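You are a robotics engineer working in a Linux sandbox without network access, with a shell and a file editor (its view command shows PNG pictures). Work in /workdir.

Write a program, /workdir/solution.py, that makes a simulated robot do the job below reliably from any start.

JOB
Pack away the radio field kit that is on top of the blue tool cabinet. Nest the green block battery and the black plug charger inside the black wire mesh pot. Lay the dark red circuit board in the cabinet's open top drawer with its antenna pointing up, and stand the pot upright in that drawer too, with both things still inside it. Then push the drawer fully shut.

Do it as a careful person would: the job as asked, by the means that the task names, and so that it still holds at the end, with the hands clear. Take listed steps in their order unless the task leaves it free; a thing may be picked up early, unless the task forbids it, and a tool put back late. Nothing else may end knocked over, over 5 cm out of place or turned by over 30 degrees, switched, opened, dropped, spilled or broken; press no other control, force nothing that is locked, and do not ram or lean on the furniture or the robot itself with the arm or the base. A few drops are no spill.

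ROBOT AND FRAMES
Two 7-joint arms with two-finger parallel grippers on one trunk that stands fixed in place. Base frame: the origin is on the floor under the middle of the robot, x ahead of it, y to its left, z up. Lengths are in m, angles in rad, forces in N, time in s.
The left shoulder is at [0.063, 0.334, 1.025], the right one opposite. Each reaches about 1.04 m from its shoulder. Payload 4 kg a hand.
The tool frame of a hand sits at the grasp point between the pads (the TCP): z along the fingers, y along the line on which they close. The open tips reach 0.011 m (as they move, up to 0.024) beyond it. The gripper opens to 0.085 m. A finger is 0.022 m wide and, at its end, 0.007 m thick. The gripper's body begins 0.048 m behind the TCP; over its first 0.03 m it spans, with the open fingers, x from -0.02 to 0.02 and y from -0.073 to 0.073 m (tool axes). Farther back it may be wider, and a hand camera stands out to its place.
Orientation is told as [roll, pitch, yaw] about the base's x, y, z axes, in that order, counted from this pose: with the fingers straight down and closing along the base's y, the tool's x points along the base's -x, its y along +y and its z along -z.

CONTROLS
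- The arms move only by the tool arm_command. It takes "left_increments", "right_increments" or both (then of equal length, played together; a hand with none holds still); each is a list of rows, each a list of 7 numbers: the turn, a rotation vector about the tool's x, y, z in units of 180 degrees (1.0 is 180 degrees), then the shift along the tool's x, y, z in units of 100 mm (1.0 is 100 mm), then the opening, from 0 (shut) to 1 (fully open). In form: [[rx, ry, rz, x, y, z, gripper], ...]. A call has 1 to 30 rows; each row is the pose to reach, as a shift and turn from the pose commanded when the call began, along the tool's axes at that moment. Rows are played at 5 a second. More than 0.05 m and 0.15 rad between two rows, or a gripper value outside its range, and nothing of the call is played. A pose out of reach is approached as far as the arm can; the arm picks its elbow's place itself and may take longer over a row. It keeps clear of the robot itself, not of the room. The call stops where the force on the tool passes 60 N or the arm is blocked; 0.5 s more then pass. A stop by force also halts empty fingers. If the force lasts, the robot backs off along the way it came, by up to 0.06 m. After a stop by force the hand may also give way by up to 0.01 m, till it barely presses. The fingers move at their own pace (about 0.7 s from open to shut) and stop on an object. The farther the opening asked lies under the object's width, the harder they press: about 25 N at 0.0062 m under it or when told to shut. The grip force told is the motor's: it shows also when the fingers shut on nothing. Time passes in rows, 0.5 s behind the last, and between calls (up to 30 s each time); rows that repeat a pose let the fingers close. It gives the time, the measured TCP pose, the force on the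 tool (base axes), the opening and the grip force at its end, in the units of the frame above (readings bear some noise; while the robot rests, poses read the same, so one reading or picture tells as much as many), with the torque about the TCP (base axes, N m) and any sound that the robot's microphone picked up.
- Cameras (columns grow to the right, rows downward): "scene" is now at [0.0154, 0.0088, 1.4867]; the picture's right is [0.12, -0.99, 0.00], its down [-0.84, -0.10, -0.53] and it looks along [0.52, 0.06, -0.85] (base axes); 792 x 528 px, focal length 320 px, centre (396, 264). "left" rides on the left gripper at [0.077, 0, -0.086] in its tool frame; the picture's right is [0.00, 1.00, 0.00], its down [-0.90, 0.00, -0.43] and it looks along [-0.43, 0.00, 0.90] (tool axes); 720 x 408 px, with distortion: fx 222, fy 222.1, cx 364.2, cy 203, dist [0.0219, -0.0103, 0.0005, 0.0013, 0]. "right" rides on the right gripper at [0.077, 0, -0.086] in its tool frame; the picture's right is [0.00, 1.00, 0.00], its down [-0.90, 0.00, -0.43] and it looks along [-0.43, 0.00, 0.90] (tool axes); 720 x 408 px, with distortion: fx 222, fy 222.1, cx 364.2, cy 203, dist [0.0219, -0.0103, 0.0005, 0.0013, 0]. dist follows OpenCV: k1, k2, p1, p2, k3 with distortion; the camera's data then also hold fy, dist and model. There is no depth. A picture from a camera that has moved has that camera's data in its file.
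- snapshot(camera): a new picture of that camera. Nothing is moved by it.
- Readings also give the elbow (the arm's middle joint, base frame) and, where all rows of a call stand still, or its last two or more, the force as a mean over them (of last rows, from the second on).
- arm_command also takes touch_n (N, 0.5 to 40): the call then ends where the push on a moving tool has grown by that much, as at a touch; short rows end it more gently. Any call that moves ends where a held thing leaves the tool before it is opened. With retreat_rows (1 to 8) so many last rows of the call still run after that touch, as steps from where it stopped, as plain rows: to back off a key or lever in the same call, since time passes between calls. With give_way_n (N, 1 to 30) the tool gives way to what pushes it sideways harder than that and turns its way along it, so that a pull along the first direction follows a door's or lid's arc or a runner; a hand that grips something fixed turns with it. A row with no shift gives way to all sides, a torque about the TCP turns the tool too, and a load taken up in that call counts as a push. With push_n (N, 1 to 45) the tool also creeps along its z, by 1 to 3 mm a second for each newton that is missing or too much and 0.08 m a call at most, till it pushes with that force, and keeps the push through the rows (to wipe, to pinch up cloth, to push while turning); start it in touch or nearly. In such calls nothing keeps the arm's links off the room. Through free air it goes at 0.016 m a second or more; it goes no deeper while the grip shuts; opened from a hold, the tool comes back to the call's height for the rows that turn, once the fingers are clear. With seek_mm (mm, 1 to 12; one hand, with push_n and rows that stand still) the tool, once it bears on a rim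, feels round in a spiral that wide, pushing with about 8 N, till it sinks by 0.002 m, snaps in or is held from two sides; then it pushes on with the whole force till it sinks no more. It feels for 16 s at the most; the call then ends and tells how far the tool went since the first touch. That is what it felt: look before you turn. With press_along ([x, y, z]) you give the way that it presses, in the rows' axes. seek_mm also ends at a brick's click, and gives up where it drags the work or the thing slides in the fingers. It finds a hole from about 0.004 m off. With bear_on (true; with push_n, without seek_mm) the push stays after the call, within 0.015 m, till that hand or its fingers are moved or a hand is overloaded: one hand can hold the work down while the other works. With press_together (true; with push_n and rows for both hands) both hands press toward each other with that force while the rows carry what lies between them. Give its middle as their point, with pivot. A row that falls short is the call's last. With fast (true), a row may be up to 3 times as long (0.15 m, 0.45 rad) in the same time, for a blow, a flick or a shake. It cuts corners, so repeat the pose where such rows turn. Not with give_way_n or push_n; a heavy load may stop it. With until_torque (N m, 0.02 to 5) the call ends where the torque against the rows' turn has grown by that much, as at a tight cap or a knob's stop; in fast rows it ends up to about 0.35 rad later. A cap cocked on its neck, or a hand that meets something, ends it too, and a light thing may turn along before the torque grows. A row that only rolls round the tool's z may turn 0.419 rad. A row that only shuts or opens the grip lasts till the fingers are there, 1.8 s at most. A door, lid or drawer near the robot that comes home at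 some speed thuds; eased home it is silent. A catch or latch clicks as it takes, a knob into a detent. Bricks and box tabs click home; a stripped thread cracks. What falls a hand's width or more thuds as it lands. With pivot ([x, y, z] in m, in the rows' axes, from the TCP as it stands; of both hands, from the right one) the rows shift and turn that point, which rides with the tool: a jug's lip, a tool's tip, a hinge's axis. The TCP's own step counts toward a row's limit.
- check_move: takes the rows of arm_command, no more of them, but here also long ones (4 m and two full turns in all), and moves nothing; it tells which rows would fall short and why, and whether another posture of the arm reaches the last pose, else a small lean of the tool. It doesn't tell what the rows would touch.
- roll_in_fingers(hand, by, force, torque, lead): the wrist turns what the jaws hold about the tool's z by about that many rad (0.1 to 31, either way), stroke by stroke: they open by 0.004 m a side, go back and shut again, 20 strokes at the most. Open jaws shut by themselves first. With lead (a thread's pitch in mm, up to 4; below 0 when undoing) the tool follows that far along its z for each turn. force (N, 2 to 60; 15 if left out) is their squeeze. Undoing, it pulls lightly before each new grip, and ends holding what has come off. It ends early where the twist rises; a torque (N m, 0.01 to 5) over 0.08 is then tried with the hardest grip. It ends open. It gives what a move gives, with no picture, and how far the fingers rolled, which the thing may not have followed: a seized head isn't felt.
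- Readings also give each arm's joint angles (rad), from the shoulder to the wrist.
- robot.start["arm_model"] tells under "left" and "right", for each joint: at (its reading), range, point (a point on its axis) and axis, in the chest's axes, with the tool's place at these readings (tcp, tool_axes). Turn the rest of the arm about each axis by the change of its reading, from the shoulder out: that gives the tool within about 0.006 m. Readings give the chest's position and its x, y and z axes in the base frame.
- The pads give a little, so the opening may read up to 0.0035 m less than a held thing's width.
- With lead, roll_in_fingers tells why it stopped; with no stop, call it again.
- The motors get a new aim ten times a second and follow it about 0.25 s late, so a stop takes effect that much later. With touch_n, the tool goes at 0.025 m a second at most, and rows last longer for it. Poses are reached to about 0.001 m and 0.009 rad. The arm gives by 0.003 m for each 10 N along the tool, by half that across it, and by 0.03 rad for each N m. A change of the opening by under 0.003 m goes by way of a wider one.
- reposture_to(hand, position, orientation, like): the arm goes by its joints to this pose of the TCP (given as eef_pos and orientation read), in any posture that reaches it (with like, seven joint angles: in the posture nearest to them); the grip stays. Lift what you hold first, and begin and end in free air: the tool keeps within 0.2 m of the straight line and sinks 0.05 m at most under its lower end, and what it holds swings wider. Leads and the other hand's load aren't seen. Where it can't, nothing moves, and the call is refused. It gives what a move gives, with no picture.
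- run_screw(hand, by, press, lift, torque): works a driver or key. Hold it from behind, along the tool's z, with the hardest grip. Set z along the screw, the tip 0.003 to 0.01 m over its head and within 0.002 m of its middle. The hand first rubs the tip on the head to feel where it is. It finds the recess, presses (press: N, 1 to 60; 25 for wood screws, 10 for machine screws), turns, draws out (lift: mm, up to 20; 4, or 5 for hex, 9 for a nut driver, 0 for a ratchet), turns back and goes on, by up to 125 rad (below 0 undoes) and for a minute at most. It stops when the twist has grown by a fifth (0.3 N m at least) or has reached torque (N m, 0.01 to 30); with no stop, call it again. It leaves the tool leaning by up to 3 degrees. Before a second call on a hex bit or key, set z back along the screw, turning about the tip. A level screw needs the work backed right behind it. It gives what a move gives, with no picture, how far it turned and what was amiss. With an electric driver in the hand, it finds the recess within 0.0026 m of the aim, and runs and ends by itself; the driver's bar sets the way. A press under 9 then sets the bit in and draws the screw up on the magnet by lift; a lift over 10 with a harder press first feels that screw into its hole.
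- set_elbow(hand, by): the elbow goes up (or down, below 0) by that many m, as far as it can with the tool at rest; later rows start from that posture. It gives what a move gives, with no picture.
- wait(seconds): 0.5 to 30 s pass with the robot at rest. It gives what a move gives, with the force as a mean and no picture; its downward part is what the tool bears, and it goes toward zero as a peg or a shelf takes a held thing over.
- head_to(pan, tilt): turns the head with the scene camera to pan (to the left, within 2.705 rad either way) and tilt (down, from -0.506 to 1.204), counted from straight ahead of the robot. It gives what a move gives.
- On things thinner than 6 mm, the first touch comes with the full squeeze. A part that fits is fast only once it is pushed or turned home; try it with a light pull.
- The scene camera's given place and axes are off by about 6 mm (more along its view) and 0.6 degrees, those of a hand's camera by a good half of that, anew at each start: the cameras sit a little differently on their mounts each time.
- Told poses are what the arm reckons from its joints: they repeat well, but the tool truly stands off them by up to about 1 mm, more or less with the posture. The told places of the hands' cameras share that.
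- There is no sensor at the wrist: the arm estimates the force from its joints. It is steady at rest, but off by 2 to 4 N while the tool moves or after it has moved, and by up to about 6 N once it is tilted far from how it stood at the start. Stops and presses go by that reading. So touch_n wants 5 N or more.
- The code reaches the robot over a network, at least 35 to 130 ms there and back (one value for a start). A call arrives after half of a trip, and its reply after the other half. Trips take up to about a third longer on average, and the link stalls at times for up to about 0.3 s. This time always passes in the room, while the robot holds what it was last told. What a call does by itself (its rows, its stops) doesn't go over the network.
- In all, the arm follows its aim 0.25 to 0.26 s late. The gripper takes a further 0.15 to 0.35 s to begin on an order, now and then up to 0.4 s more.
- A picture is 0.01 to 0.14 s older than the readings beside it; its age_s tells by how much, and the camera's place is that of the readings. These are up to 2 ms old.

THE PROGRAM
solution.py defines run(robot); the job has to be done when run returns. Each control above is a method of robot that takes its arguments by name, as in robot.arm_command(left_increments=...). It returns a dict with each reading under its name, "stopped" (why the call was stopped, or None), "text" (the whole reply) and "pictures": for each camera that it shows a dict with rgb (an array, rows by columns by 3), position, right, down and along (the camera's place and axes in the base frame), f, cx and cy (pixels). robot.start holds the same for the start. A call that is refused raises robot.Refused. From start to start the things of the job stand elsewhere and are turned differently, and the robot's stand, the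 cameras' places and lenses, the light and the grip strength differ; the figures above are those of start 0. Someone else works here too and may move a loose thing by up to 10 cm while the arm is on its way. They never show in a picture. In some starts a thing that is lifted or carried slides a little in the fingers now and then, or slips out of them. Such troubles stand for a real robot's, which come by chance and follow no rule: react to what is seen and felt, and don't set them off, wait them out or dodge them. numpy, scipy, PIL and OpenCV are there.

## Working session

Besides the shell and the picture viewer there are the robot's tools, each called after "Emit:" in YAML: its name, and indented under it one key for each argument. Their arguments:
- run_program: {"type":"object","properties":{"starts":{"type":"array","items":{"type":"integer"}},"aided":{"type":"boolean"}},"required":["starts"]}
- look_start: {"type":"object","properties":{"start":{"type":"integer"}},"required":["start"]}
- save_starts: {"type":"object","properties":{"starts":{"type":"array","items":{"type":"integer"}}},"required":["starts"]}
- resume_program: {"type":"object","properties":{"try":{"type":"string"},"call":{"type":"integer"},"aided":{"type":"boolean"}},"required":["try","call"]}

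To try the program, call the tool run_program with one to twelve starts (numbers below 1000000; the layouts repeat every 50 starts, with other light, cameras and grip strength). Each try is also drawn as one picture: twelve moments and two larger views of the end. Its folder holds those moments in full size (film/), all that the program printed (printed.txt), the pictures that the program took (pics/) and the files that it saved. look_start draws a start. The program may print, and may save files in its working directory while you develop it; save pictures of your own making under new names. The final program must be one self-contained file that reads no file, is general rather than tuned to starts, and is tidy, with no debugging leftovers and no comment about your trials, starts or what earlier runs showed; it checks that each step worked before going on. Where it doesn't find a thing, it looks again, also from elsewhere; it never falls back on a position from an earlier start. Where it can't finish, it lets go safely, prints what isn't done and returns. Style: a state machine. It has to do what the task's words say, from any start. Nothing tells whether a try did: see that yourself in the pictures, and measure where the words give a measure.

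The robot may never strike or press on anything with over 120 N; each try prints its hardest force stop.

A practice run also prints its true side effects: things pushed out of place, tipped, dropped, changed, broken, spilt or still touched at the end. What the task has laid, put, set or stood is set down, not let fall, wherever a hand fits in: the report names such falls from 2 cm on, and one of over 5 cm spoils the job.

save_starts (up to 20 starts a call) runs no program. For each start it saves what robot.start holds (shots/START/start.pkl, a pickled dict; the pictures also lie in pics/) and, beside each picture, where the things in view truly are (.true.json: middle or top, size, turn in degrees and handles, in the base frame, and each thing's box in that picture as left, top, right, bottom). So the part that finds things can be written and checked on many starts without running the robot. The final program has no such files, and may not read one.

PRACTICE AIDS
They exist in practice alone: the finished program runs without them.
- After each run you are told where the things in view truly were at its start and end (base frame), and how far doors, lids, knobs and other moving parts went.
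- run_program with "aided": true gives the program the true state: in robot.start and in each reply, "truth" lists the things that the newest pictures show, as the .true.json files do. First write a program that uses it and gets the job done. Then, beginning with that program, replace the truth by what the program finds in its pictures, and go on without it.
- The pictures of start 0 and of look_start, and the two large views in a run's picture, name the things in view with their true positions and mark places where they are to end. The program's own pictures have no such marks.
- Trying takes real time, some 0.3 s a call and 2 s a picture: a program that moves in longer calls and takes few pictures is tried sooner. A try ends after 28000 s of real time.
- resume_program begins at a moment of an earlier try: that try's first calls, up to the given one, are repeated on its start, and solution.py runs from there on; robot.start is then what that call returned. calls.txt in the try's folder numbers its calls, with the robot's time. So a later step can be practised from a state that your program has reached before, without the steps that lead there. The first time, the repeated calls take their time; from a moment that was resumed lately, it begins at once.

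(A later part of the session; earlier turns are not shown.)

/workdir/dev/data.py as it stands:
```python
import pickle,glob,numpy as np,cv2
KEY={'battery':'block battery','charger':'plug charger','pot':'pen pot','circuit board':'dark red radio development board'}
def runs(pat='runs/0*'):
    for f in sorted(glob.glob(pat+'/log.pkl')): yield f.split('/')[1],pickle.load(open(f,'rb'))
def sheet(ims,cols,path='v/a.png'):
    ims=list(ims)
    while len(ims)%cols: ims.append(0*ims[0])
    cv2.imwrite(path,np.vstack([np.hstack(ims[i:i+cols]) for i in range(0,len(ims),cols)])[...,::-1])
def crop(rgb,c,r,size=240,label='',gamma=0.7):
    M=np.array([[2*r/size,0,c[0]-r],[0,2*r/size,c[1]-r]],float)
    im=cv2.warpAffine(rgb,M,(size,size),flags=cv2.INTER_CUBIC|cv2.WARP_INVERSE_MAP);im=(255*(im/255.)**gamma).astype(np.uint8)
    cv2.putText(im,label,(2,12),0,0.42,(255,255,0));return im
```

```bash
cd /workdir && cat src/10_model.py src/40_arm.py
```

```text
"""Pack the radio field kit into the top drawer of the blue tool cabinet.

A state machine (class Job) looks at the cabinet, nests the battery and the charger in the
pot, lays the board in the drawer, stands the pot beside it and pushes the drawer shut.
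Everything is located in the cameras' pictures; only the sizes of the robot, the furniture
and the things are built in. Poses are 4 x 4 matrices in the base frame, in m and rad.
"""
from collections import Counter
from contextlib import suppress
from dataclasses import dataclass, field, replace
from enum import Enum, auto
from itertools import product

import cv2
import numpy as np
from scipy.optimize import least_squares, minimize
from scipy.spatial.transform import Rotation

# ---------------------------------------------------------------------------- geometry

X, Y, Z = np.eye(3)
DEG = np.pi / 180


def shift(offset):
    """The translation(s) by offset."""
    offset = np.asarray(offset, float)
    pose = np.tile(np.eye(4), offset.shape[:-1] + (1, 1))
    pose[..., :3, 3] = offset
    return pose


def turn(axis, angle=1.0):
    """The rotation(s) by angle about axis."""
    vector = np.asarray(angle, float)[..., None] * axis
    pose = shift(np.zeros_like(vector))
    matrices = Rotation.from_rotvec(vector.reshape(-1, 3)).as_matrix()
    pose[..., :3, :3] = matrices.reshape(vector.shape[:-1] + (3, 3))
    return pose


def inverse(pose):
    return np.linalg.inv(pose)


def place(pose):
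    return pose[..., :3, 3]


def axes_of(pose):
    """The pose(s) moved to the origin."""
    return shift(-place(pose)) @ pose


def carry(pose, points):
    """The points (n x 3) as seen from outside the pose(s)."""
    return points @ np.swapaxes(pose[..., :3, :3], -1, -2) + pose[..., None, :3, 3]


def rotation_vector(pose):
    return Rotation.from_matrix(pose[..., :3, :3]).as_rotvec()


def length(vector):
    return np.linalg.norm(vector, axis=-1)


def difference(first, second):
    """How far apart two poses are, and by how much they are turned against each other."""
    return length(place(first) - place(second)), length(rotation_vector(inverse(first) @ second))


def levelled(pose):
    """The pose's axes, turned the shortest way until one of them is upright."""
    steepest = pose[:3, np.abs(pose[2, :3]).argmax()]
    up = steepest * np.sign(steepest[2])
    return turn(unit(np.cross(up, Z)), np.arccos(min(up[2], 1))) @ axes_of(pose)


def unit(vector):
    return vector / np.maximum(length(vector), 1e-9)[..., None]


def grid(*ranges):
    """All combinations of the values, as one array for each range."""
    return [values.ravel() for values in np.meshgrid(*ranges, indexing="ij")]


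def ring(radius, height, count):
    angle = np.linspace(0, 2 * np.pi, count, endpoint=False)
    return np.stack([radius * np.cos(angle), radius * np.sin(angle), 0 * angle + height], -1)


def wrap(angle):
    return (angle + np.pi) % (2 * np.pi) - np.pi


@dataclass
class Box:
    low: tuple
    high: tuple

    @property
    def middle(self):
        return (np.array(self.low) + self.high) / 2

    @property
    def half(self):
        return (np.array(self.high) - self.low) / 2

    def points(self):
        return np.array(list(product(*zip(self.low, self.high))))

    def edge_points(self, spacing=0.02):
        steps = [np.linspace(a, b, int((b - a) / spacing) + 2) for a, b in zip(self.low, self.high)]
        points = np.stack(grid(*steps), -1)
        return points[np.isclose(np.abs(points - self.middle), self.half).sum(1) >= 2]

    def distance(self, points):
        over = np.abs(points - self.middle) - self.half
        return length(np.maximum(over, 0)) + np.minimum(over.max(-1), 0)


@dataclass
class Tube:
    """An upright cylinder about the z axis; solid if inner is 0."""
    inner: float
    outer: float
    low: float
    high: float

    def points(self):
        return np.vstack([ring(self.outer, z, 16) for z in (self.low, self.high)])

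    def edge_points(self, spacing=0.05):
        heights = np.linspace(self.low, self.high, int((self.high - self.low) / spacing) + 2)
        return np.vstack([ring(self.outer, z, 12) for z in heights])

    def distance(self, points):
        radius = length(points[..., :2])
        across = np.maximum(radius - self.outer, self.inner - radius if self.inner else -1)
        along = np.maximum(points[..., 2] - self.high, self.low - points[..., 2])
        outside = np.hypot(np.maximum(across, 0), np.maximum(along, 0))
        return outside + np.minimum(np.maximum(across, along), 0)


@dataclass
class Body:
    """A rigid set of boxes and tubes at a pose."""
    parts: list
    pose: np.ndarray = field(default_factory=lambda: np.eye(4))

    def distance(self, points):
        own = (points - place(self.pose)) @ self.pose[:3, :3]
        return np.min([part.distance(own) for part in self.parts], axis=0)


def clearance(bodies, poses, balls):
    """For each pose, the least gap between the balls (x, y, z, radius) on it and the bodies."""
    centres = carry(poses, balls[:, :3])
    return np.min([(body.distance(centres) - balls[:, 3]).min(-1) for body in bodies], axis=0)


# ---------------------------------------------------------------------------- the things

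BATTERY, CHARGER, BOARD, POT, BEAKER = "battery", "charger", "circuit board", "pot", "beaker"
POT_INNER, POT_OUTER, POT_HEIGHT, POT_FLOOR = 0.036, 0.040, 0.098, 0.004
BEAKER_RADIUS, BEAKER_HEIGHT = 0.037, 0.096  # with its spout
CLOTH_THICKNESS = 0.004

SHAPES = {
    BATTERY: [Box((-0.013, -0.009, -0.024), (0.013, 0.009, 0.021)),
              Box((-0.010, -0.004, 0.021), (0.010, 0.004, 0.024))],
    CHARGER: [Box((-0.031, -0.018, -0.012), (0.012, 0.018, 0.012)),
              Box((0.012, -0.0115, -0.002), (0.031, 0.0115, 0.002))],
    BOARD: [Box((-0.0305, -0.058, -0.008), (0.0305, 0.058, -0.0005)),  # the board itself
            Box((0.0125, 0.037, -0.001), (0.031, 0.059, 0.014)),       # its network jack
            Box((-0.0305, -0.058, -0.001), (-0.008, 0.058, 0.007)),    # its buttons
            Box((-0.007, -0.048, -0.001), (0.058, -0.016, 0.013)),     # the radio module
            Box((0.032, -0.044, 0.013), (0.041, -0.035, 0.062))],      # the antenna
    POT: [Tube(POT_INNER, POT_OUTER, -POT_HEIGHT / 2, POT_HEIGHT / 2),
          Tube(0, POT_OUTER, -POT_HEIGHT / 2, POT_FLOOR - POT_HEIGHT / 2)],
}
SOLIDS = {**SHAPES, POT: [Tube(0, POT_OUTER, -POT_HEIGHT / 2, POT_HEIGHT / 2)],
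          BEAKER: [Tube(0, BEAKER_RADIUS, -BEAKER_HEIGHT / 2, BEAKER_HEIGHT / 2)]}


def outline(name):
    """Points that span the thing, in its own frame."""
    return np.vstack([part.points() for part in SHAPES[name]])


def specks(name):
    """Balls of no size along the thing's edges."""
    points = np.vstack([part.edge_points() for part in SOLIDS[name]])
    return np.c_[points, np.zeros(len(points))]


def lowest(name, pose):
    return carry(pose, outline(name))[..., 2].min(-1)


def resting(name, pose, level):
    """The pose(s), raised or lowered so that the thing stands on that level."""
    return shift((level - lowest(name, pose))[..., None] * Z) @ pose


# ---------------------------------------------------------------------------- the cabinet
# Its frame lies on the floor under the middle of its top, with x toward its back.

TOP, LIP_TOP, DRAWER_FLOOR, DRAWER_TOP, HANDLE_HEIGHT = 0.85, 0.8605, 0.706, 0.821, 0.803
MAT_HALF, TOP_HALF = np.array([0.222, 0.322]), np.array([0.230, 0.330])
DRAWER_HALF, PANEL_HALF, PANEL_THICKNESS, HANDLE_DEPTH = 0.29, 0.305, 0.016, 0.033
SIDE_WALL, BACK_WALL = -0.49, 0.24
GAP = 0.004  # the least room that any planned move leaves


def furniture(drawer_out):
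    """The cabinet, its drawer and what adjoins it; fingertips may come close to the floors."""
    (x, y), (mat_x, mat_y) = TOP_HALF, MAT_HALF
    panel = -x - drawer_out
    parts = [Box((-x, -y, DRAWER_TOP), (x, y, TOP - GAP)),
             Box((panel, -y, 0), (x, y, DRAWER_FLOOR - GAP)),
             Box((panel, -PANEL_HALF, 0), (panel + PANEL_THICKNESS, PANEL_HALF, DRAWER_TOP)),
             Box((panel - HANDLE_DEPTH, -PANEL_HALF, 0.79), (panel, PANEL_HALF, DRAWER_TOP - GAP)),
             Box((-2, -2, 0), (1, SIDE_WALL + 0.02, 3)),
             Box((BACK_WALL, -2, 0), (1, 2, 3)),
             Box((-2, y + 0.03, 0), (1, 2, 0.90))]
    for sign in (-1, 1):
        xs, ys = sorted([sign * mat_x, sign * x]), sorted([sign * mat_y, sign * y])
        sides = sorted([sign * DRAWER_HALF, sign * y])
        parts += [Box((xs[0], -y, DRAWER_TOP), (xs[1], y, LIP_TOP)),
                  Box((-x, ys[0], DRAWER_TOP), (x, ys[1], LIP_TOP)),
                  Box((panel, sides[0], 0), (x, sides[1], DRAWER_TOP))]
    return parts


# ---------------------------------------------------------------------------- the robot

SIDES = ("left", "right")
MIRROR = {"left": np.eye(4), "right": np.diag([1.0, -1.0, 1.0, 1.0])}
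SHOULDER = np.array([0.06, 0.33, 1.025])
UPPER_ARM, FOREARM, HAND = 0.4208, 0.3143, 0.3097
FULL_OPENING = 0.085
FINGERS_DOWN = np.diag([-1.0, 1.0, -1.0, 1.0])
PARKED = {"left": shift([0.32, 0.40, 1.15]) @ turn(Z, np.pi) @ FINGERS_DOWN,
          "right": shift([0.32, -0.32, 1.15]) @ turn(Z, np.pi) @ FINGERS_DOWN}
HAND_CAMERA = shift([0.077, 0, -0.086]) @ turn(Y, -25.5 * DEG) @ turn(Z, 90 * DEG)
TRUNK = Body([Box((-0.2, -0.46, 0), (0.16, 0.46, 0.92)), Box((-0.2, -0.09, 0), (0.10, 0.09, 1.7))])


def posture(side, pose):
    """The joint angles that reach the pose(s) with the elbow up, and how far the wrist is out."""
    pose = MIRROR[side] @ pose @ MIRROR[side]
    wrist = place(pose) - HAND * pose[..., :3, 2] - SHOULDER
    reach = length(wrist)
    span = np.clip(reach, 0.15, UPPER_ARM + FOREARM - 1e-4)
    heading = np.arctan2(wrist[..., 1], wrist[..., 0])
    bend = np.arccos((span ** 2 - UPPER_ARM ** 2 - FOREARM ** 2) / (2 * UPPER_ARM * FOREARM))
    lean = (np.arccos(wrist[..., 2] / reach)
            - np.arccos((span ** 2 + UPPER_ARM ** 2 - FOREARM ** 2) / (2 * span * UPPER_ARM)))
    hand = turn(Y, -lean - bend) @ turn(Z, -heading) @ pose
    joints = [-heading, lean, 0 * lean, bend, np.arctan2(hand[..., 1, 2], hand[..., 0, 2]),
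              np.arccos(np.clip(hand[..., 2, 2], -1, 1)), np.arctan2(-hand[..., 2, 1], hand[..., 2, 0])]
    return np.stack(joints, -1), reach


def tool_pose(side, joints):
    """The pose(s) of the tool at these joint angles."""
    q = np.moveaxis(joints, -1, 0)
    pose = (shift(SHOULDER) @ turn(Z, -q[0]) @ turn(Y, q[1]) @ turn(Z, q[2]) @ shift(UPPER_ARM * Z)
            @ turn(Y, q[3]) @ turn(Z, q[4]) @ shift(FOREARM * Z)
            @ turn(Y, q[5]) @ turn(Z, q[6] + np.pi) @ shift(HAND * Z))
    return MIRROR[side] @ pose @ MIRROR[side]


def elbow_place(side, pose):
    """Where the elbow is when it is held up."""
    heading, lean = posture(side, pose)[0][:2]
    return place(MIRROR[side] @ shift(SHOULDER) @ turn(Z, -heading) @ turn(Y, lean) @ shift(UPPER_ARM * Z))


def strain(side, pose):
    """0 for pose(s) that the arm takes with ease, rising toward its limits, infinite beyond."""
    joints, reach = posture(side, pose)
    q = np.abs(np.moveaxis(joints, -1, 0))
    used = np.stack([(reach - 0.69) / 0.041, (q[0] - 1.3) / 0.6, (q[3] - 2.15) / 0.27, (q[4] - 1.3) / 0.7,
                     (q[5] - 1.8) / 0.19, (0.6 - q[5]) / 0.35, (q[6] - 2.3) / 0.55])
    return np.where(used.max(0) > 1, np.inf, (np.maximum(used, 0) ** 2).sum(0))


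def fingertip(opening):
    """How far the fingertips reach beyond the TCP."""
    return np.sqrt(0.0575 ** 2 - (opening / 2 - 0.0057) ** 2) - 0.0332


PAD_BALLS = 16  # so many of the hand's balls, the first ones, make up the fingers' ends


def hand_balls(opening):
    """Balls (x, y, z, radius) that cover the hand and the wrist, in the tool frame."""
    tip, half = fingertip(opening), opening / 2
    finger = [(0.004, 0.004, 0.004), (0.004, 0.013, 0.004), (0.0045, 0.022, 0.0045), (0.006, 0.031, 0.005),
              (0.008, 0.037, 0.006), (0.010, 0.043, 0.007), (0.022, 0.051, 0.009)]
    balls = [(x, sign * (half + out), tip - back, radius)
             for out, back, radius in finger for sign in (-1, 1) for x in (-0.007, 0.007)]
    for sign in (-1, 1):
        balls += [(0, sign * (half + 0.007), tip - 0.060, 0.019), (0, sign * (0.5 * half + 0.036), tip - 0.072, 0.016),
                  (0, sign * (0.15 * half + 0.049), tip - 0.092, 0.016)]
    balls += [(0, 0, -0.072, 0.026), (0, 0, -0.10, 0.042), (0, 0, -0.135, 0.047), (0, 0, -0.17, 0.048),
              (0, 0, -0.21, 0.048), (0, 0, -0.26, 0.05), (0, 0, -HAND, 0.06),
              (0.055, 0, -0.12, 0.02), (0.056, 0, -0.148, 0.023)]
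    for sign in (-1, 1):
        balls += [(0.083, sign * 0.008, -0.099, 0.027), (0.056, sign * 0.03, -0.148, 0.024),
                  (-0.046, sign * 0.008, -0.101, 0.017), (-0.046, sign * 0.008, -0.12, 0.017)]
    return np.array(balls)


HAND_BALLS = len(hand_balls(0))


# ---------------------------------------------------------------------------- moving

FREE, LOADED, LIFTING, SLOW = (0.030, 0.11), (0.018, 0.07), (0.010, 0.05), (0.006, 0.03)  # m and rad a row
TOUCH = 7.0  # N


class Trouble(Exception):
    """A step has not worked out; the state machine takes stock and goes on from there."""


def paced(poses, pace):
    """The path after its first pose, cut into rows of at most that length and turn."""
    steps = np.maximum(length(np.diff(place(poses), axis=0)) / pace[0],
                       length(rotation_vector(inverse(poses[:-1]) @ poses[1:])) / pace[1])
    passed = np.r_[0, np.cumsum(steps + 1e-6)]
    marks = np.linspace(0, passed[-1], int(passed[-1]) + 2)[1:]
    index = np.clip(np.searchsorted(passed, marks) - 1, 0, len(steps) - 1)
    share = (marks - passed[index]) / (steps[index] + 1e-6)
    first, last = poses[index], poses[index + 1]
    return (shift(share[:, None] * (place(last) - place(first))) @ first
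            @ turn(rotation_vector(inverse(first) @ last), share))


class Link:
    """The robot and its latest readings."""

    def __init__(self, robot):
        self.robot, self.readings = robot, robot.start

    def call(self, control, **arguments):
        try:
            reply = getattr(self.robot, control)(**arguments)
        except self.robot.Refused as refusal:
            raise Trouble(f"{control} was refused: {refusal}") from refusal
        self.readings = {**self.readings, **reply}
        return reply


class Arm:
    def __init__(self, link, side):
        self.link, self.side, self.opening = link, side, FULL_OPENING
        self.aim = self.pose  # the pose last commanded, from which the next rows count

    def reading(self, name):
        return np.array(self.link.readings[f"{self.side}_{name}"])

    @property
    def pose(self):
        roll, pitch, yaw = self.reading("orientation")
        return shift(self.reading("eef_pos")) @ turn(Z, yaw) @ turn(Y, pitch) @ turn(X, roll) @ FINGERS_DOWN

    @property
    def width(self):
        return float(self.reading("grip_width"))

    def play(self, poses, **options):
        """One call through these poses; returns why it stopped, if it did."""
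        steps = inverse(self.aim) @ poses
        rows = np.c_[rotation_vector(steps) / np.pi, place(steps) * 10, np.full(len(steps), self.opening / FULL_OPENING)]
        stopped = self.link.call("arm_command", **{f"{self.side}_increments": rows.tolist()}, **options)["stopped"]
        in_touch = abs(self.reading("ft_force")).max() > TOUCH
        self.aim = poses[-1] if in_touch and not stopped else self.pose
        return stopped

    def grip(self, opening):
        self.opening = float(np.clip(opening, 0, FULL_OPENING))
        for _ in range(2):
            self.play(np.array([self.aim] * 3))

    def move(self, poses, pace):
        """Goes on from here through the poses, keeping the elbow up and off the walls."""
        rows = paced(np.concatenate([[self.aim], poses]), pace)
        turned = np.cumsum(np.r_[0, difference(rows[:-1], rows[1:])[1]])
        calls = max(len(rows) // 28, int(turned[-1] / 1.0)) + 1
        for part in np.array_split(rows, min(calls, len(rows))):
            stopped = self.play(part)
            if stopped or difference(self.pose, part[-1])[0] > 0.012:
                raise Trouble(f"the {self.side} arm did not get through: {stopped or 'it fell short'}")
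            if length(self.reading("elbow") - elbow_place(self.side, self.pose)) > 0.055:
                self.link.call("set_elbow", hand=self.side, by=0.3)
                self.aim = self.pose

    def feel(self, pose, force=TOUCH):
        """Goes slowly straight to the pose, or until something is touched; returns the distance left."""
        rows = paced(np.array([self.aim, pose]), SLOW)
        for part in np.array_split(rows, len(rows) // 28 + 1):
            if self.play(part, touch_n=force):
                break
        return difference(self.pose, pose)[0]

    def rise(self, height):
        """Goes straight up to that height, if it is lower."""
        if place(self.pose)[2] < height:
            self.feel(shift((height - place(self.pose)[2]) * Z) @ self.pose, force=2 * TOUCH)

    def reposture(self, pose):
        """Goes to the pose by the joints, and there holds the elbow up."""
        angles = Rotation.from_matrix((pose @ FINGERS_DOWN)[:3, :3]).as_euler("xyz")
        stopped = self.link.call("reposture_to", hand=self.side, position=place(pose).tolist(),
                                 orientation=angles.tolist(), like=posture(self.side, pose)[0].tolist())["stopped"]
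        self.aim = self.pose
        if stopped:
            raise Trouble(f"the {self.side} arm was stopped: {stopped}")
```

```bash
cd /workdir && cat src/20_plan.py; cat dev/vis.py dev/show.py
```

```text
# ---------------------------------------------------------------------------- planning

TRAVEL_GAP = 0.03   # room kept on the way from one place to another
APPROACH = 0.06     # the straight last stretch toward a grasp
LET_GO = 0.005      # the fingers open by this much more than a thing's width to release it
SHALLOW = 0.012     # a grip no deeper than this keeps to the middle of the thing
DRAG = 0.05         # how far a thing that is hemmed in is dragged at a time
PUSH_START = 0.025  # the fingertips begin so far before the drawer's handle
FAIR_GRASP, FAIR_ENDING = 8.0, 10.0  # costs beyond which a first move is worth its trouble
RIM_WIDTH = POT_OUTER - POT_INNER
# The part that is taken, the thing's axis along which the fingers close, their depth and a cost.
GRIPS = {BATTERY: [(0, 1, 0.022, 0), (0, 0, 0.022, 0), (0, 1, 0.014, 3), (0, 0, 0.014, 3)],
         CHARGER: [(0, 1, 0.020, 0), (0, 2, 0.020, 0), (0, 1, 0.0093, 9)],
         BOARD: [(0, 0, 0.0055, 0), (1, 1, 0.010, 2)]}
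# A slanted grasp lets a small thing hang deep into the pot and pass its rim with room to spare.
BEST_SLANT = {BATTERY: 40 * DEG, CHARGER: 45 * DEG, BOARD: 0, POT: 0}


@dataclass
class Room:
    """What is known of the workplace."""
    cabinet: np.ndarray = None
    drawer_out: float = 0.0
    things: dict = field(default_factory=dict)   # the poses of those that are not in the pot
    nested: set = field(default_factory=set)     # the names of those that are
    stowed: set = field(default_factory=set)     # and of those that have been set down in the drawer
    beakers: list = field(default_factory=list)  # their poses
    cloth: Body = None
    failed_grasps: list = field(default_factory=list)

    def obstacles(self, side, without=(), lidded=False):
        """All that this hand has to keep clear of, with the other one parked; lidded counts the pot as solid."""
        bodies = [Body(furniture(self.drawer_out), self.cabinet), TRUNK]
        bodies += [Body(SOLIDS[BEAKER], pose) for pose in self.beakers]
        bodies += [Body([Box((-0.06, -0.07, -HAND - 0.05), (0.10, 0.07, 0.02))], pose)
                   for other, pose in PARKED.items() if other != side]
        bodies += [Body((SOLIDS if lidded else SHAPES)[name], pose)
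                   for name, pose in self.things.items() if name not in without]
        return bodies + ([self.cloth] if self.cloth else [])

    def level_under(self, places):
        """The height of the mat or of the open drawer's floor under the place(s), elsewhere 0."""
        x, y, _ = np.moveaxis((places - place(self.cabinet)) @ self.cabinet[:3, :3], -1, 0)
        on_mat = (np.abs(x) < MAT_HALF[0]) & (np.abs(y) < MAT_HALF[1])
        in_drawer = (x < -TOP_HALF[0]) & (x > PANEL_THICKNESS - TOP_HALF[0] - self.drawer_out) & (np.abs(y) < DRAWER_HALF)
        return on_mat * TOP + in_drawer * DRAWER_FLOOR

    def on_cloth(self, point):
        return self.cloth is not None and self.cloth.distance(point * (1, 1, 0) + 0.5 * Z) < -0.01

    def in_drawer(self, name):
        return name in self.things and abs(lowest(name, self.things[name]) - DRAWER_FLOOR) < 0.01

    def slide_drawer(self, out):
        """Notes that the drawer, with what is in it, now is that far out."""
        way = shift((self.drawer_out - out) * self.cabinet[:3, 0])
        self.things = {name: way @ pose if self.in_drawer(name) else pose for name, pose in self.things.items()}
        self.drawer_out = out


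@dataclass
class Grasp:
    name: str
    side: str
    pose: np.ndarray      # the tool when the fingers shut
    hold: np.ndarray      # the thing in the tool frame once they have
    width: float
    opening: float        # the fingers on the way in
    cost: float

    @property
    def ready(self):
        return self.pose @ shift(-APPROACH * Z)

    def balls(self, opening=None):
        """The hand with the thing in it."""
        load = specks(self.name)
        load[:, :3] = carry(self.hold, load[:, :3])
        return np.vstack([hand_balls(opening or self.width), load])


def line(start, end, step=0.008, angle=0.06):
    """Poses from start to end, evenly spaced, both included."""
    offset, vector = place(end) - place(start), rotation_vector(inverse(start) @ end)
    count = int(max(length(offset) / step, length(vector) / angle)) + 2
    share = np.linspace(0, 1, count)
    return shift(share[:, None] * offset) @ start @ turn(vector, share)


def passable(side, poses, balls, bodies, gap):
    """Whether the arm can follow the poses without a flip, keeping the gap."""
    if not np.isfinite(strain(side, poses[difference(poses[0], poses)[0] > 0.015])).all():
        return False
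    if np.abs(np.diff(posture(side, poses)[0], axis=0)).max(initial=0) > 0.6:
        return False
    return clearance(bodies, poses, balls).min() >= gap


def sweeps(side, start, end, upright):
    """Ways across from start to end, before any obstacle is considered."""
    offset = place(end) - place(start)
    if upright:
        yaw = rotation_vector(end @ inverse(start))[2]
        for angle in (yaw, yaw - 2 * np.pi * np.sign(yaw)):
            share = np.linspace(0, 1, int(length(offset) / 0.015 + abs(angle) / 0.12) + 2)
            early, late = np.minimum(2 * share, 1), np.maximum(2 * share - 1, 0)
            for moved, turned in ((share, share), (early, late), (late, early)):
                yield shift(place(start) + moved[:, None] * offset) @ turn(Z, turned * angle) @ axes_of(start)
        return
    first, last = posture(side, start)[0], posture(side, end)[0]
    share = np.linspace(0, 1, int(max(length(offset) / 0.015, np.abs(last - first).max() / 0.08)) + 2)[:, None]
    poses = tool_pose(side, first + share * (last - first))
    yield shift(place(start) + share * offset) @ axes_of(poses)
    yield poses


def leads(side, pose, balls, bodies, gap):
    """Short, clear ways out from the pose: up, then back along the fingers."""
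    ways = []
    for up, back in ((0, 0), (0, 0.035), (0, 0.08), (0.025, 0.035), (0.025, 0.08), (0, 0.13), (0.05, 0.08)):
        corner = shift(up * Z) @ pose
        ways.append(np.concatenate([line(pose, corner), line(corner, corner @ shift(-back * Z))]))
    return [way for way in ways if passable(side, way, balls, bodies, gap)]


def raised(poses, balls, bodies, gap):
    """The way through the poses, lifted wherever that is needed to keep the gap."""
    lifts = np.arange(0, 0.25, 0.01)
    blocked = clearance(bodies, shift(lifts[:, None, None] * Z) @ poses, balls) < gap
    need = np.pad((blocked * (lifts[:, None] + 0.01)).max(0), 1, mode="edge")
    poses = shift(np.max([need[:-2], need[1:-1], need[2:]], axis=0)[:, None] * Z) @ poses
    return np.concatenate([line(a, b, 0.02, 0.12)[:-1] for a, b in zip(poses, poses[1:])] + [poses[-1:]])


def route(side, start, end, balls, bodies, upright=False):
    """Legs (lists of poses) from start to end that pass over everything, or None.

    A load that has to stay upright is kept as low as its way allows. Any other way leads high
    enough to clear the pot wherever it stands.
    """
    gap = min(GAP, clearance(bodies, np.array([start, end]), balls).min()) - 0.001
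    distance, angle = difference(start, end)
    if distance < 0.03 and angle < 0.4 and passable(side, line(start, end), balls, bodies, gap):
        return [start[None], line(start, end), end[None]]
    exits, entries = leads(side, start, balls, bodies, gap), leads(side, end, balls, bodies, gap)[:3]
    for height, room in ((TRAVEL_GAP if upright else POT_HEIGHT + 0.02, TRAVEL_GAP), (0.015, 0.012)):
        for into, out in product(entries, exits):
            for poses in sweeps(side, out[-1], into[-1], upright):
                lift = TOP + height - (carry(poses, balls[:, :3])[..., 2] - balls[:, 3]).min(-1)
                poses = shift((lift if upright else np.maximum(lift, 0))[:, None] * Z) @ poses
                if np.isfinite(strain(side, poses)).all():
                    across = raised(poses, balls, bodies, room)
                    legs = [np.concatenate([out, line(out[-1], across[0])]), across,
                            np.concatenate([line(across[-1], into[-1]), into[::-1]])]
                    if passable(side, np.concatenate(legs), balls, bodies, gap):
                        return legs
    return None


def top_of(box, pose):
    return carry(pose, box.middle[None])[0] + np.abs(pose[2, :3]) @ box.half * Z


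def grip_lines(name, pose):
    """Yields where the fingers can take the thing.

    Each is a point on its top, the closing direction, the width, how far the pads may go
    along it and below it, and a cost.
    """
    if name == POT:
        for out, (depth, cost) in product(ring(1, 0, 18), [(0.026, 0), (0.017, 3)]):
            rim = place(pose) + (POT_OUTER - RIM_WIDTH / 2) * out + POT_HEIGHT / 2 * Z
            yield rim, out, RIM_WIDTH, -0.008, depth, cost
        return
    axes = pose[:3, :3].T
    for index, axis, depth, cost in GRIPS[name]:
        part = SHAPES[name][index]
        if abs(axes[axis, 2]) < 0.5:
            top, closing = top_of(part, pose), unit(axes[axis] * (1, 1, 0))
            spare = max(np.abs(axes @ np.cross(closing, Z)) @ part.half - 0.012, 0)
            if name == BOARD and index == 0:
                top += 0.004 * axes[1]
            yield top, closing, 2 * part.half[axis], spare * (name != BOARD and depth > SHALLOW), depth, cost


def grasp_choices(name, pose):
    """Tool poses round the thing, the same as if square to it, the widths and the costs."""
    small = name in (BATTERY, CHARGER)
    leans = np.arange(-21, 22, 7) * DEG if small else [0.0]
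    skews = np.arange(-40, 41, 10) * DEG if small else [0.0]
    flip, slant, lean, skew = grid([0, np.pi], np.arange(-67.5, 68, 7.5) * DEG, leans, skews)
    choices = []
    for top, closing, width, spare, depth, extra in grip_lines(name, pose):
        best = BEST_SLANT[name] if depth > SHALLOW else 0
        cost = ((np.abs(slant) - best) / (25 * DEG)) ** 2 + (lean / (5 * DEG)) ** 2 + (skew / (7 * DEG)) ** 2
        heading = turn(Z, np.arctan2(closing[1], closing[0]) - np.pi / 2)
        upright = turn(Y, -slant) @ turn(Z, flip) @ FINGERS_DOWN
        square, actual = heading @ upright, heading @ turn(Z, skew) @ turn(X, lean) @ upright
        corner = 0.008 * np.cos(slant) + 0.011 * np.abs(np.sin(slant))
        deepest = np.maximum(top[2] - depth, lowest(name, pose) + 0.0015 + (width / 2 + 0.015) * np.abs(np.sin(lean)))
        point = top - np.outer(np.clip(slant / (45 * DEG), -1, 1) * spare, heading[:3, 0])
        point[:, 2] = deepest + corner
        pad = shift((0.008 - fingertip(width)) * Z)
        choices.append((shift(point) @ actual @ pad, shift(point) @ square @ pad, 0 * cost + width, cost + extra))
    return [np.concatenate(column) for column in zip(*choices)]


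def hidden(room, side, target, tools):
    """Whether something else stands between the hand's camera and the target, for each tool pose."""
    points = target + np.linspace(0.25, 1, 8)[:, None, None] * (place(tools @ HAND_CAMERA) - target)
    bodies = [body for body in room.obstacles(side, lidded=True) if length(place(body.pose) - target) > 0.001]
    return np.min([body.distance(points).min(0) for body in bodies], axis=0) < 0.015


def grasps(room, name, sides=SIDES, like=None):
    """The reachable, unobstructed grasps of a thing, best first; like is a pose to keep near."""
    pose, found = room.things[name], []
    tools, squares, widths, plain = grasp_choices(name, pose)
    for failed in room.failed_grasps:
        distance, angle = difference(failed, tools)
        plain += 5 * ((distance < 0.02) & (angle < 25 * DEG))
    unlike = 0 * plain if like is None else 8 * difference(like, tools)[1] + 100 * difference(like, tools)[0]
    for side, width in product(sides, np.unique(widths)):
        cost = plain + unlike + strain(side, tools) + strain(side, tools @ shift(-APPROACH * Z))
        order = np.array([i for i in np.argsort(cost) if np.isfinite(cost[i]) and widths[i] == width], int)
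        if not len(order):
            continue
        shut = clearance(room.obstacles(side, without=[name]), tools[order], hand_balls(width))
        order, shut = order[shut >= GAP][:150], shut[shut >= GAP][:150]
        if not len(order):
            continue
        cost[order] += 2 * hidden(room, side, place(pose), tools[order] @ shift(-APPROACH * Z))
        way_in = tools[order] @ shift(-np.linspace(0, APPROACH, 5)[:, None, None] * Z)
        for extra, narrowness in ((0.024, 0), (0.016, 0.4), (0.010, 1.5)):
            opening = min(width + extra, FULL_OPENING)
            gap = np.minimum(clearance(room.obstacles(side), way_in, hand_balls(opening)).min(0), shut)
            total = cost[order] + narrowness + (np.maximum(0.008 - gap, 0) / 0.004) ** 2
            found += [(total[k], Grasp(name, side, tools[i], inverse(squares[i]) @ pose, width, opening,
                                       total[k] - unlike[i])) for k, i in enumerate(order) if gap[k] >= GAP]
    return [grasp for _, grasp in sorted(found, key=lambda entry: entry[0])]


def nestings(room, grasp):
    """Ways into the pot for the held thing, best first: the tool's pose over the rim and at the release."""
    pot = place(room.things[POT])
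    rim = pot[2] + POT_HEIGHT / 2
    floor = rim - POT_HEIGHT + POT_FLOOR
    outward = unit((pot - MIRROR[grasp.side][:3, :3] @ SHOULDER) * (1, 1, 0))
    yaw, slant = grid(np.arange(0, 360, 15) * DEG, np.arange(0, 46, 5) * DEG)
    tools = turn(np.cross(outward, Z), slant) @ turn(Z, yaw) @ FINGERS_DOWN
    hand = hand_balls(grasp.width + LET_GO)
    load, fingers = carry(tools @ grasp.hold, outline(grasp.name)), carry(tools, hand[:, :3])

    # Centre what goes in, then lower it until the knuckles are at the rim or the thing at the bottom.
    entering = np.concatenate([load, fingers[:, :PAD_BALLS]], axis=1)[..., :2]
    padding = np.r_[np.zeros(load.shape[1]), hand[:PAD_BALLS, 3]]
    centre = entering.mean(1)
    for step in range(2, 80):
        farthest = (length(entering - centre[:, None]) + padding).argmax(1)
        centre += (entering[np.arange(len(tools)), farthest] - centre) / step
    spare = POT_INNER - (length(entering - centre[:, None]) + padding).max(1)
    inside = np.maximum(POT_INNER - length(fingers[..., :2] - centre[:, None]), 0)
    reach = hand[:, 3] + 0.003
    over_rim = np.where(inside < reach, np.sqrt(np.maximum(reach ** 2 - inside ** 2, 0)) - fingers[..., 2], -1)
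    height = np.maximum(rim + over_rim.max(1), floor + 0.001 - load[..., 2].min(1))
    release = shift(np.c_[pot[:2] - centre, height]) @ tools
    bottom = np.minimum(load[..., 2].min(1), (fingers[..., 2] - hand[:, 3]).min(1))
    above = shift(np.c_[pot[:2] - centre, rim + TRAVEL_GAP - bottom]) @ tools

    held = release @ grasp.hold
    fall = place(held)[:, 2] - floor
    cost = (fall / 0.02 + (np.maximum(0.008 - spare, 0) / 0.003) ** 2 + (slant / (30 * DEG)) ** 2
            + strain(grasp.side, release) + strain(grasp.side, above))
    if grasp.name == BATTERY:  # on its side it leaves the most room for the charger
        cost += 7 * np.maximum(np.abs(held[:, 2, 2]) - np.cos(60 * DEG), 0)
    others = room.obstacles(grasp.side, without=[grasp.name, POT])
    cost[(clearance(others, release, hand) < GAP) | (spare < -0.002)] = np.inf
    return [(cost[i], above[i], release[i]) for i in np.argsort(cost) if np.isfinite(cost[i])]


def settings(room, grasp, spots, level, cost_of):
    """Ways to stand the held thing on one of the spots, best first: the tool's pose above and down."""
    index, yaw = grid(np.arange(len(spots)), np.arange(0, 360, 15) * DEG)
    things = resting(grasp.name, shift(spots[index]) @ turn(Z, yaw) @ levelled(grasp.pose @ grasp.hold), level)
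    down = things @ inverse(grasp.hold)
    lift = TOP + TRAVEL_GAP + 0.005 - level
    above = shift(lift * Z) @ down
    cost = cost_of(things) + strain(grasp.side, down) + strain(grasp.side, above)
    cost += 0.15 * np.abs(posture(grasp.side, down)[0][:, 6] - posture(grasp.side, grasp.pose)[0][6])
    keep = np.argsort(cost)[:min(np.isfinite(cost).sum(), 500)]
    if not len(keep):
        return []
    down, above, cost = down[keep], above[keep], cost[keep]
    # Measured well above the floor, the gap tells how much room there is beside the hand and its load.
    way_down = shift(np.linspace(0.02, lift, 5)[:, None, None] * Z) @ down
    bodies, balls = room.obstacles(grasp.side, without=[grasp.name]), grasp.balls(grasp.width + 2 * LET_GO)
    gap = np.minimum(clearance(bodies, way_down, balls).min(0), clearance(bodies, down, balls[PAD_BALLS:HAND_BALLS]))
    cost = np.where(gap < 2 * GAP, np.inf, cost + (np.maximum(0.022 - gap, 0) / 0.006) ** 2)
    return [(cost[i], above[i], down[i]) for i in np.argsort(cost) if np.isfinite(cost[i])]


def crowding(poses, spots, distance):
    return sum(np.maximum(distance - length(place(poses)[:, :2] - spot[:2]), 0) / 0.03 for spot in spots)


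def drawer_places(room, grasp):
    """Ways to set the held thing into the open part of the drawer, away from what is there."""
    middle = -TOP_HALF[0] - (room.drawer_out - PANEL_THICKNESS) / 2
    x, y = grid(middle + np.linspace(-0.03, 0.03, 5), np.linspace(-0.21, 0.21, 13))
    others = [place(pose) for name, pose in room.things.items() if name != grasp.name and room.in_drawer(name)]

    def cost_of(things):
        sideways = place(inverse(room.cabinet) @ things)[:, 1]
        leaves_room = np.maximum(sideways + 0.13, 0) / 0.05 if grasp.name == BOARD else 0
        way = length(place(things @ inverse(grasp.hold)) - place(grasp.pose))
        return crowding(things, others, 0.2) + leaves_room + 3 * way

    return settings(room, grasp, carry(room.cabinet, np.c_[x, y, 0 * x]), DRAWER_FLOOR, cost_of)


def top_places(room, grasp):
    """Ways to set the held thing on a free, handy spot at the front of the cabinet's top."""
    x, y = grid(np.linspace(-0.165, -0.125, 3), np.linspace(-0.26, 0.26, 27))
    others = [place(pose) for name, pose in room.things.items() if name != grasp.name]

    def cost_of(things):
        points = carry(things, outline(grasp.name))
        margin = 0.012 if grasp.name == POT else 0.025
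        inside = (np.abs(carry(inverse(room.cabinet), points)[..., :2]) < MAT_HALF - margin).all((1, 2))
        if room.cloth:
            inside &= room.cloth.distance(points * (1, 1, 0) + TOP * Z).min(-1) > 0.003
        far = np.min([length((place(things) - MIRROR[side][:3, :3] @ SHOULDER)[:, :2]) for side in SIDES], axis=0)
        cost = crowding(things, others, 0.18) + crowding(things, map(place, room.beakers), 0.13) + np.maximum(far - 0.66, 0) / 0.05
        way, angle = difference(grasp.pose, things @ inverse(grasp.hold))
        return np.where(inside, cost + 4 * way + 0.5 * angle, np.inf)

    return settings(room, grasp, carry(room.cabinet, np.c_[x, y, 0 * x]), TOP, cost_of)


@dataclass
class Plan:
    """How a thing is taken, and brought to its goal: nestings, drawer_places or top_places."""
    grasp: Grasp
    goal: object
    cost: float           # of the way it ends
    legs: list            # from the grasp to the pose above the goal
    above: np.ndarray
    down: np.ndarray


def delivery(room, grasp, goal, start=None):
    """The best plan for a thing held so, or None; start is the tool's pose if it has left the place of the grasp."""
    choices = goal(room, grasp)
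    if start is not None:
        choices.sort(key=lambda choice: choice[0] + difference(start, choice[1])[1])
    bodies = room.obstacles(grasp.side, without=[grasp.name], lidded=True)
    for cost, above, down in choices[:3] + choices[3:60:8]:
        legs = route(grasp.side, grasp.pose if start is None else start, above, grasp.balls(), bodies,
                     upright=grasp.name in (BOARD, POT))
        if legs:
            return Plan(grasp, goal, cost, legs, above, down)
    return None


def best_plan(room, name, goal):
    """The best of the plans that begin with clearly different grasps, or None."""
    tried, plans = [], []
    for grasp in grasps(room, name):
        if len(tried) == 10 or (len(tried) >= 4 and plans):
            break
        if all(other.side != grasp.side or difference(other.pose, grasp.pose)[1] > 20 * DEG for other in tried):
            tried.append(grasp)
            plans += filter(None, [delivery(room, grasp, goal)])
    return min(plans, key=lambda plan: plan.grasp.cost + plan.cost, default=None)


def next_plan(room, name, may_move):
    """How to get on with a thing: straight to its goal or, where that is awkward, after a move on the top."""
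    goal = drawer_places if name in (BOARD, POT) else nestings

    def awkwardness(plan):
        return max(plan.grasp.cost - FAIR_GRASP, 0) + max(plan.cost - FAIR_ENDING, 0) if plan else np.inf

    direct = best_plan(room, name, goal)
    if not awkwardness(direct):
        return direct
    aside = best_plan(room, POT, top_places) if goal is nestings and may_move(POT) else None
    if aside:
        moved = replace(room, things={**room.things, POT: aside.down @ aside.grasp.hold})
        if awkwardness(best_plan(moved, name, goal)) < awkwardness(direct) - 3:
            return aside
    if may_move(name) and (not direct or direct.grasp.cost > FAIR_GRASP):
        return best_plan(room, name, top_places) or direct
    return direct


def drags(room, name):
    """Ways to drag a thing into the open under the shut fingers, best first: the hand, its pose on it and the shift."""
    pose, found = room.things[name], []
    bearing, slant, roll = grid(np.arange(-60, 61, 15) * DEG, np.arange(0, 68, 7.5) * DEG, np.arange(0, 360, 15) * DEG)
    tools = turn(Z, bearing) @ turn(Y, -slant) @ turn(Z, roll) @ FINGERS_DOWN
    tips = carry(tools, Box((-0.011, -0.007, fingertip(0)), (0.011, 0.007, fingertip(0))).points())
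    tools = shift(top_of(SHAPES[name][0], pose) - tips[np.arange(len(tools)), tips[..., 2].argmin(1)]) @ tools
    others = [place(other) for other in room.beakers + list(room.things.values()) if other is not pose]
    share, back = grid(np.linspace(0.1, 1.1, 4), np.linspace(0, APPROACH, 3))  # the fingers bear ahead of its middle
    for side, way in product(SIDES, ring(DRAG, 0, 12)):
        bodies = room.obstacles(side, without=[name])
        if clearance(bodies, shift(np.outer(share, way)) @ pose, specks(name)).min() < -0.002:
            continue
        paths = shift(np.outer(share, way)[:, None]) @ tools @ shift(-np.outer(back, Z)[:, None])
        cost = slant + strain(side, paths[[0, -3]]).sum(0) + crowding(shift([way]) @ pose, others, 0.15) + way[0] / DRAG
        keep = np.flatnonzero(np.isfinite(cost))
        keep = keep[clearance(bodies, paths[0, keep], hand_balls(0)) > GAP]
        gap = clearance(bodies, paths[:, keep], hand_balls(0)).min(0)
        cost[keep] += np.maximum(0.015 - gap, 0) / 0.004
        found += [(cost[i], side, paths[0, i], way) for i in keep[gap > GAP]]
    return [entry[1:] for entry in sorted(found, key=lambda entry: entry[0])]


def viewpoints(room, side, target, distance, best_slant, roll):
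    """Tool poses from which the hand's camera looks down at the target, with their costs, best first.

    They keep near the given distance, the slant of the view and the roll of the wrist.
    """
    outward = unit((target - MIRROR[side][:3, :3] @ SHOULDER) * (1, 1, 0))
    yaw, slant, farther = grid(np.arange(0, 360, 10) * DEG, np.arange(-15, 56, 5) * DEG, [0, 0.03, 0.06])
    cameras = turn(np.cross(outward, Z), slant) @ turn(Z, yaw) @ FINGERS_DOWN
    tools = shift(target) @ cameras @ shift(-(distance + farther)[:, None] * Z) @ inverse(HAND_CAMERA)
    cost = (strain(side, tools) + ((slant - best_slant) / (12 * DEG)) ** 2 + farther / 0.03
            + 2 * np.abs(posture(side, tools)[0][:, 6] - roll) + 6 * hidden(room, side, target, tools))
    cost[clearance(room.obstacles(side), tools, hand_balls(FULL_OPENING)) < TRAVEL_GAP] = np.inf
    return [(cost[i], tools[i]) for i in np.argsort(cost) if np.isfinite(cost[i])]


def pushes(room):
    """Ways to shut the drawer with the fingertips, best first: the hand, its pose before and with the drawer home."""
    y, flip, first, last = grid(np.linspace(-0.2, 0.2, 9), [0, np.pi], *[np.arange(-20, 51, 10) * DEG] * 2)

    def touching(slant, out):
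        tools = turn(Y, -slant) @ turn(Z, flip) @ FINGERS_DOWN
        corners = carry(tools, np.array([[x, 0, fingertip(0)] for x in (-0.011, 0.011)]))
        face = np.c_[0 * y - TOP_HALF[0] - HANDLE_DEPTH - out, y, 0 * y + HANDLE_HEIGHT]
        return room.cabinet @ shift(face - corners[np.arange(len(y)), corners[..., 0].argmax(1)]) @ tools

    before, home = touching(first, room.drawer_out + PUSH_START), touching(last, 0)
    found = []
    for side in SIDES:
        cost = (strain(side, home) + strain(side, before) + (y / 0.1) ** 2
                + ((last - 30 * DEG) / (20 * DEG)) ** 2 + np.abs(last - first) / (10 * DEG))
        gap = np.minimum(clearance(room.obstacles(side), before, hand_balls(0)),
                         clearance(replace(room, drawer_out=-0.01).obstacles(side), home, hand_balls(0)))
        found += [(cost[i], side, before[i], home[i]) for i in np.flatnonzero(np.isfinite(cost) & (gap > 2 * GAP))]
    return [entry[1:] for entry in sorted(found, key=lambda entry: entry[0])]
import sys,pickle,time
sys.path.insert(0,'dev')
for f in ('10_model','20_plan','30_vision'): exec(compile(open(f'src/{f}.py').read(),f,'exec'))
import data
from data import runs,crop,KEY
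def mk(e,mounts,zoom=1.0):
    v=View(e['cam'],e['pic'],mounts,zoom);p=e['pic']
    if e['cam']!='scene': v.cover(e['tool'],hand_balls(e['width'])[:FINGER_BALLS])
    v.rgb=cv2.resize(cv2.undistort(p['rgb'],np.array([[p['f'],0,p['cx']],[0,p.get('fy',p['f']),p['cy']],[0,0,1]]),np.array(p.get('dist',np.zeros(5)))),None,fx=zoom,fy=zoom,interpolation=cv2.INTER_AREA);return v
def fresh(): return {c:np.eye(4) for c in ('scene','left','right')}
def trueC(L):
    o=L[0]['known']['top tool cabinet drawer inside']['top'];return np.array([o[0]+0.21,o[1],0])
def true_pose(e,n):
    t=e['known'][KEY[n]]
    if t['tilt']>20 and n==BATTERY: return shift(t['centre'])@turn(Z,t['yaw']*DEG)@turn(X,np.pi/2)
    return shift(t['centre'])@turn(Z,0 if n==POT else t['yaw']*DEG)
def mm(x): return np.round(np.asarray(x)*1000,1)
CAL=pickle.load(open('dev/cal.pkl','rb'))
def yawerr(n,P,T):
    if n==POT: return 0
    a=np.degrees(np.arctan2(*(inverse(T)@P)[1::-1,0]))
    return round((a+90)%180-90 if n==BATTERY else a)

import os
def cal_of(n): return pickle.load(open(f'runs/{n}/cal.pkl','rb')) if os.path.exists(f'runs/{n}/cal.pkl') else CAL[n]
# show.py RUN idx[:zoom]...  -> v/a.png
exec(open('dev/vis.py').read())
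L=pickle.load(open(f'runs/{sys.argv[1]}/log.pkl','rb'));ims=[]
for a in sys.argv[2:]:
    i,*z=a.split(':');e=L[int(i)];im=cv2.resize(e['pic']['rgb'],(720,408));z=float(z[0]) if z else 1
    M=np.array([[1/z,0,360-360/z],[0,1/z,204-204/z]]);im=cv2.warpAffine(im,M,(720,408),flags=cv2.INTER_CUBIC|cv2.WARP_INVERSE_MAP)
    im=(255*(im/255.)**0.75).astype(np.uint8);cv2.putText(im,f"{i} {e['stack'][0]}",(5,20),0,0.6,(255,255,0),1);ims.append(im)
data.sheet(ims,2)
```

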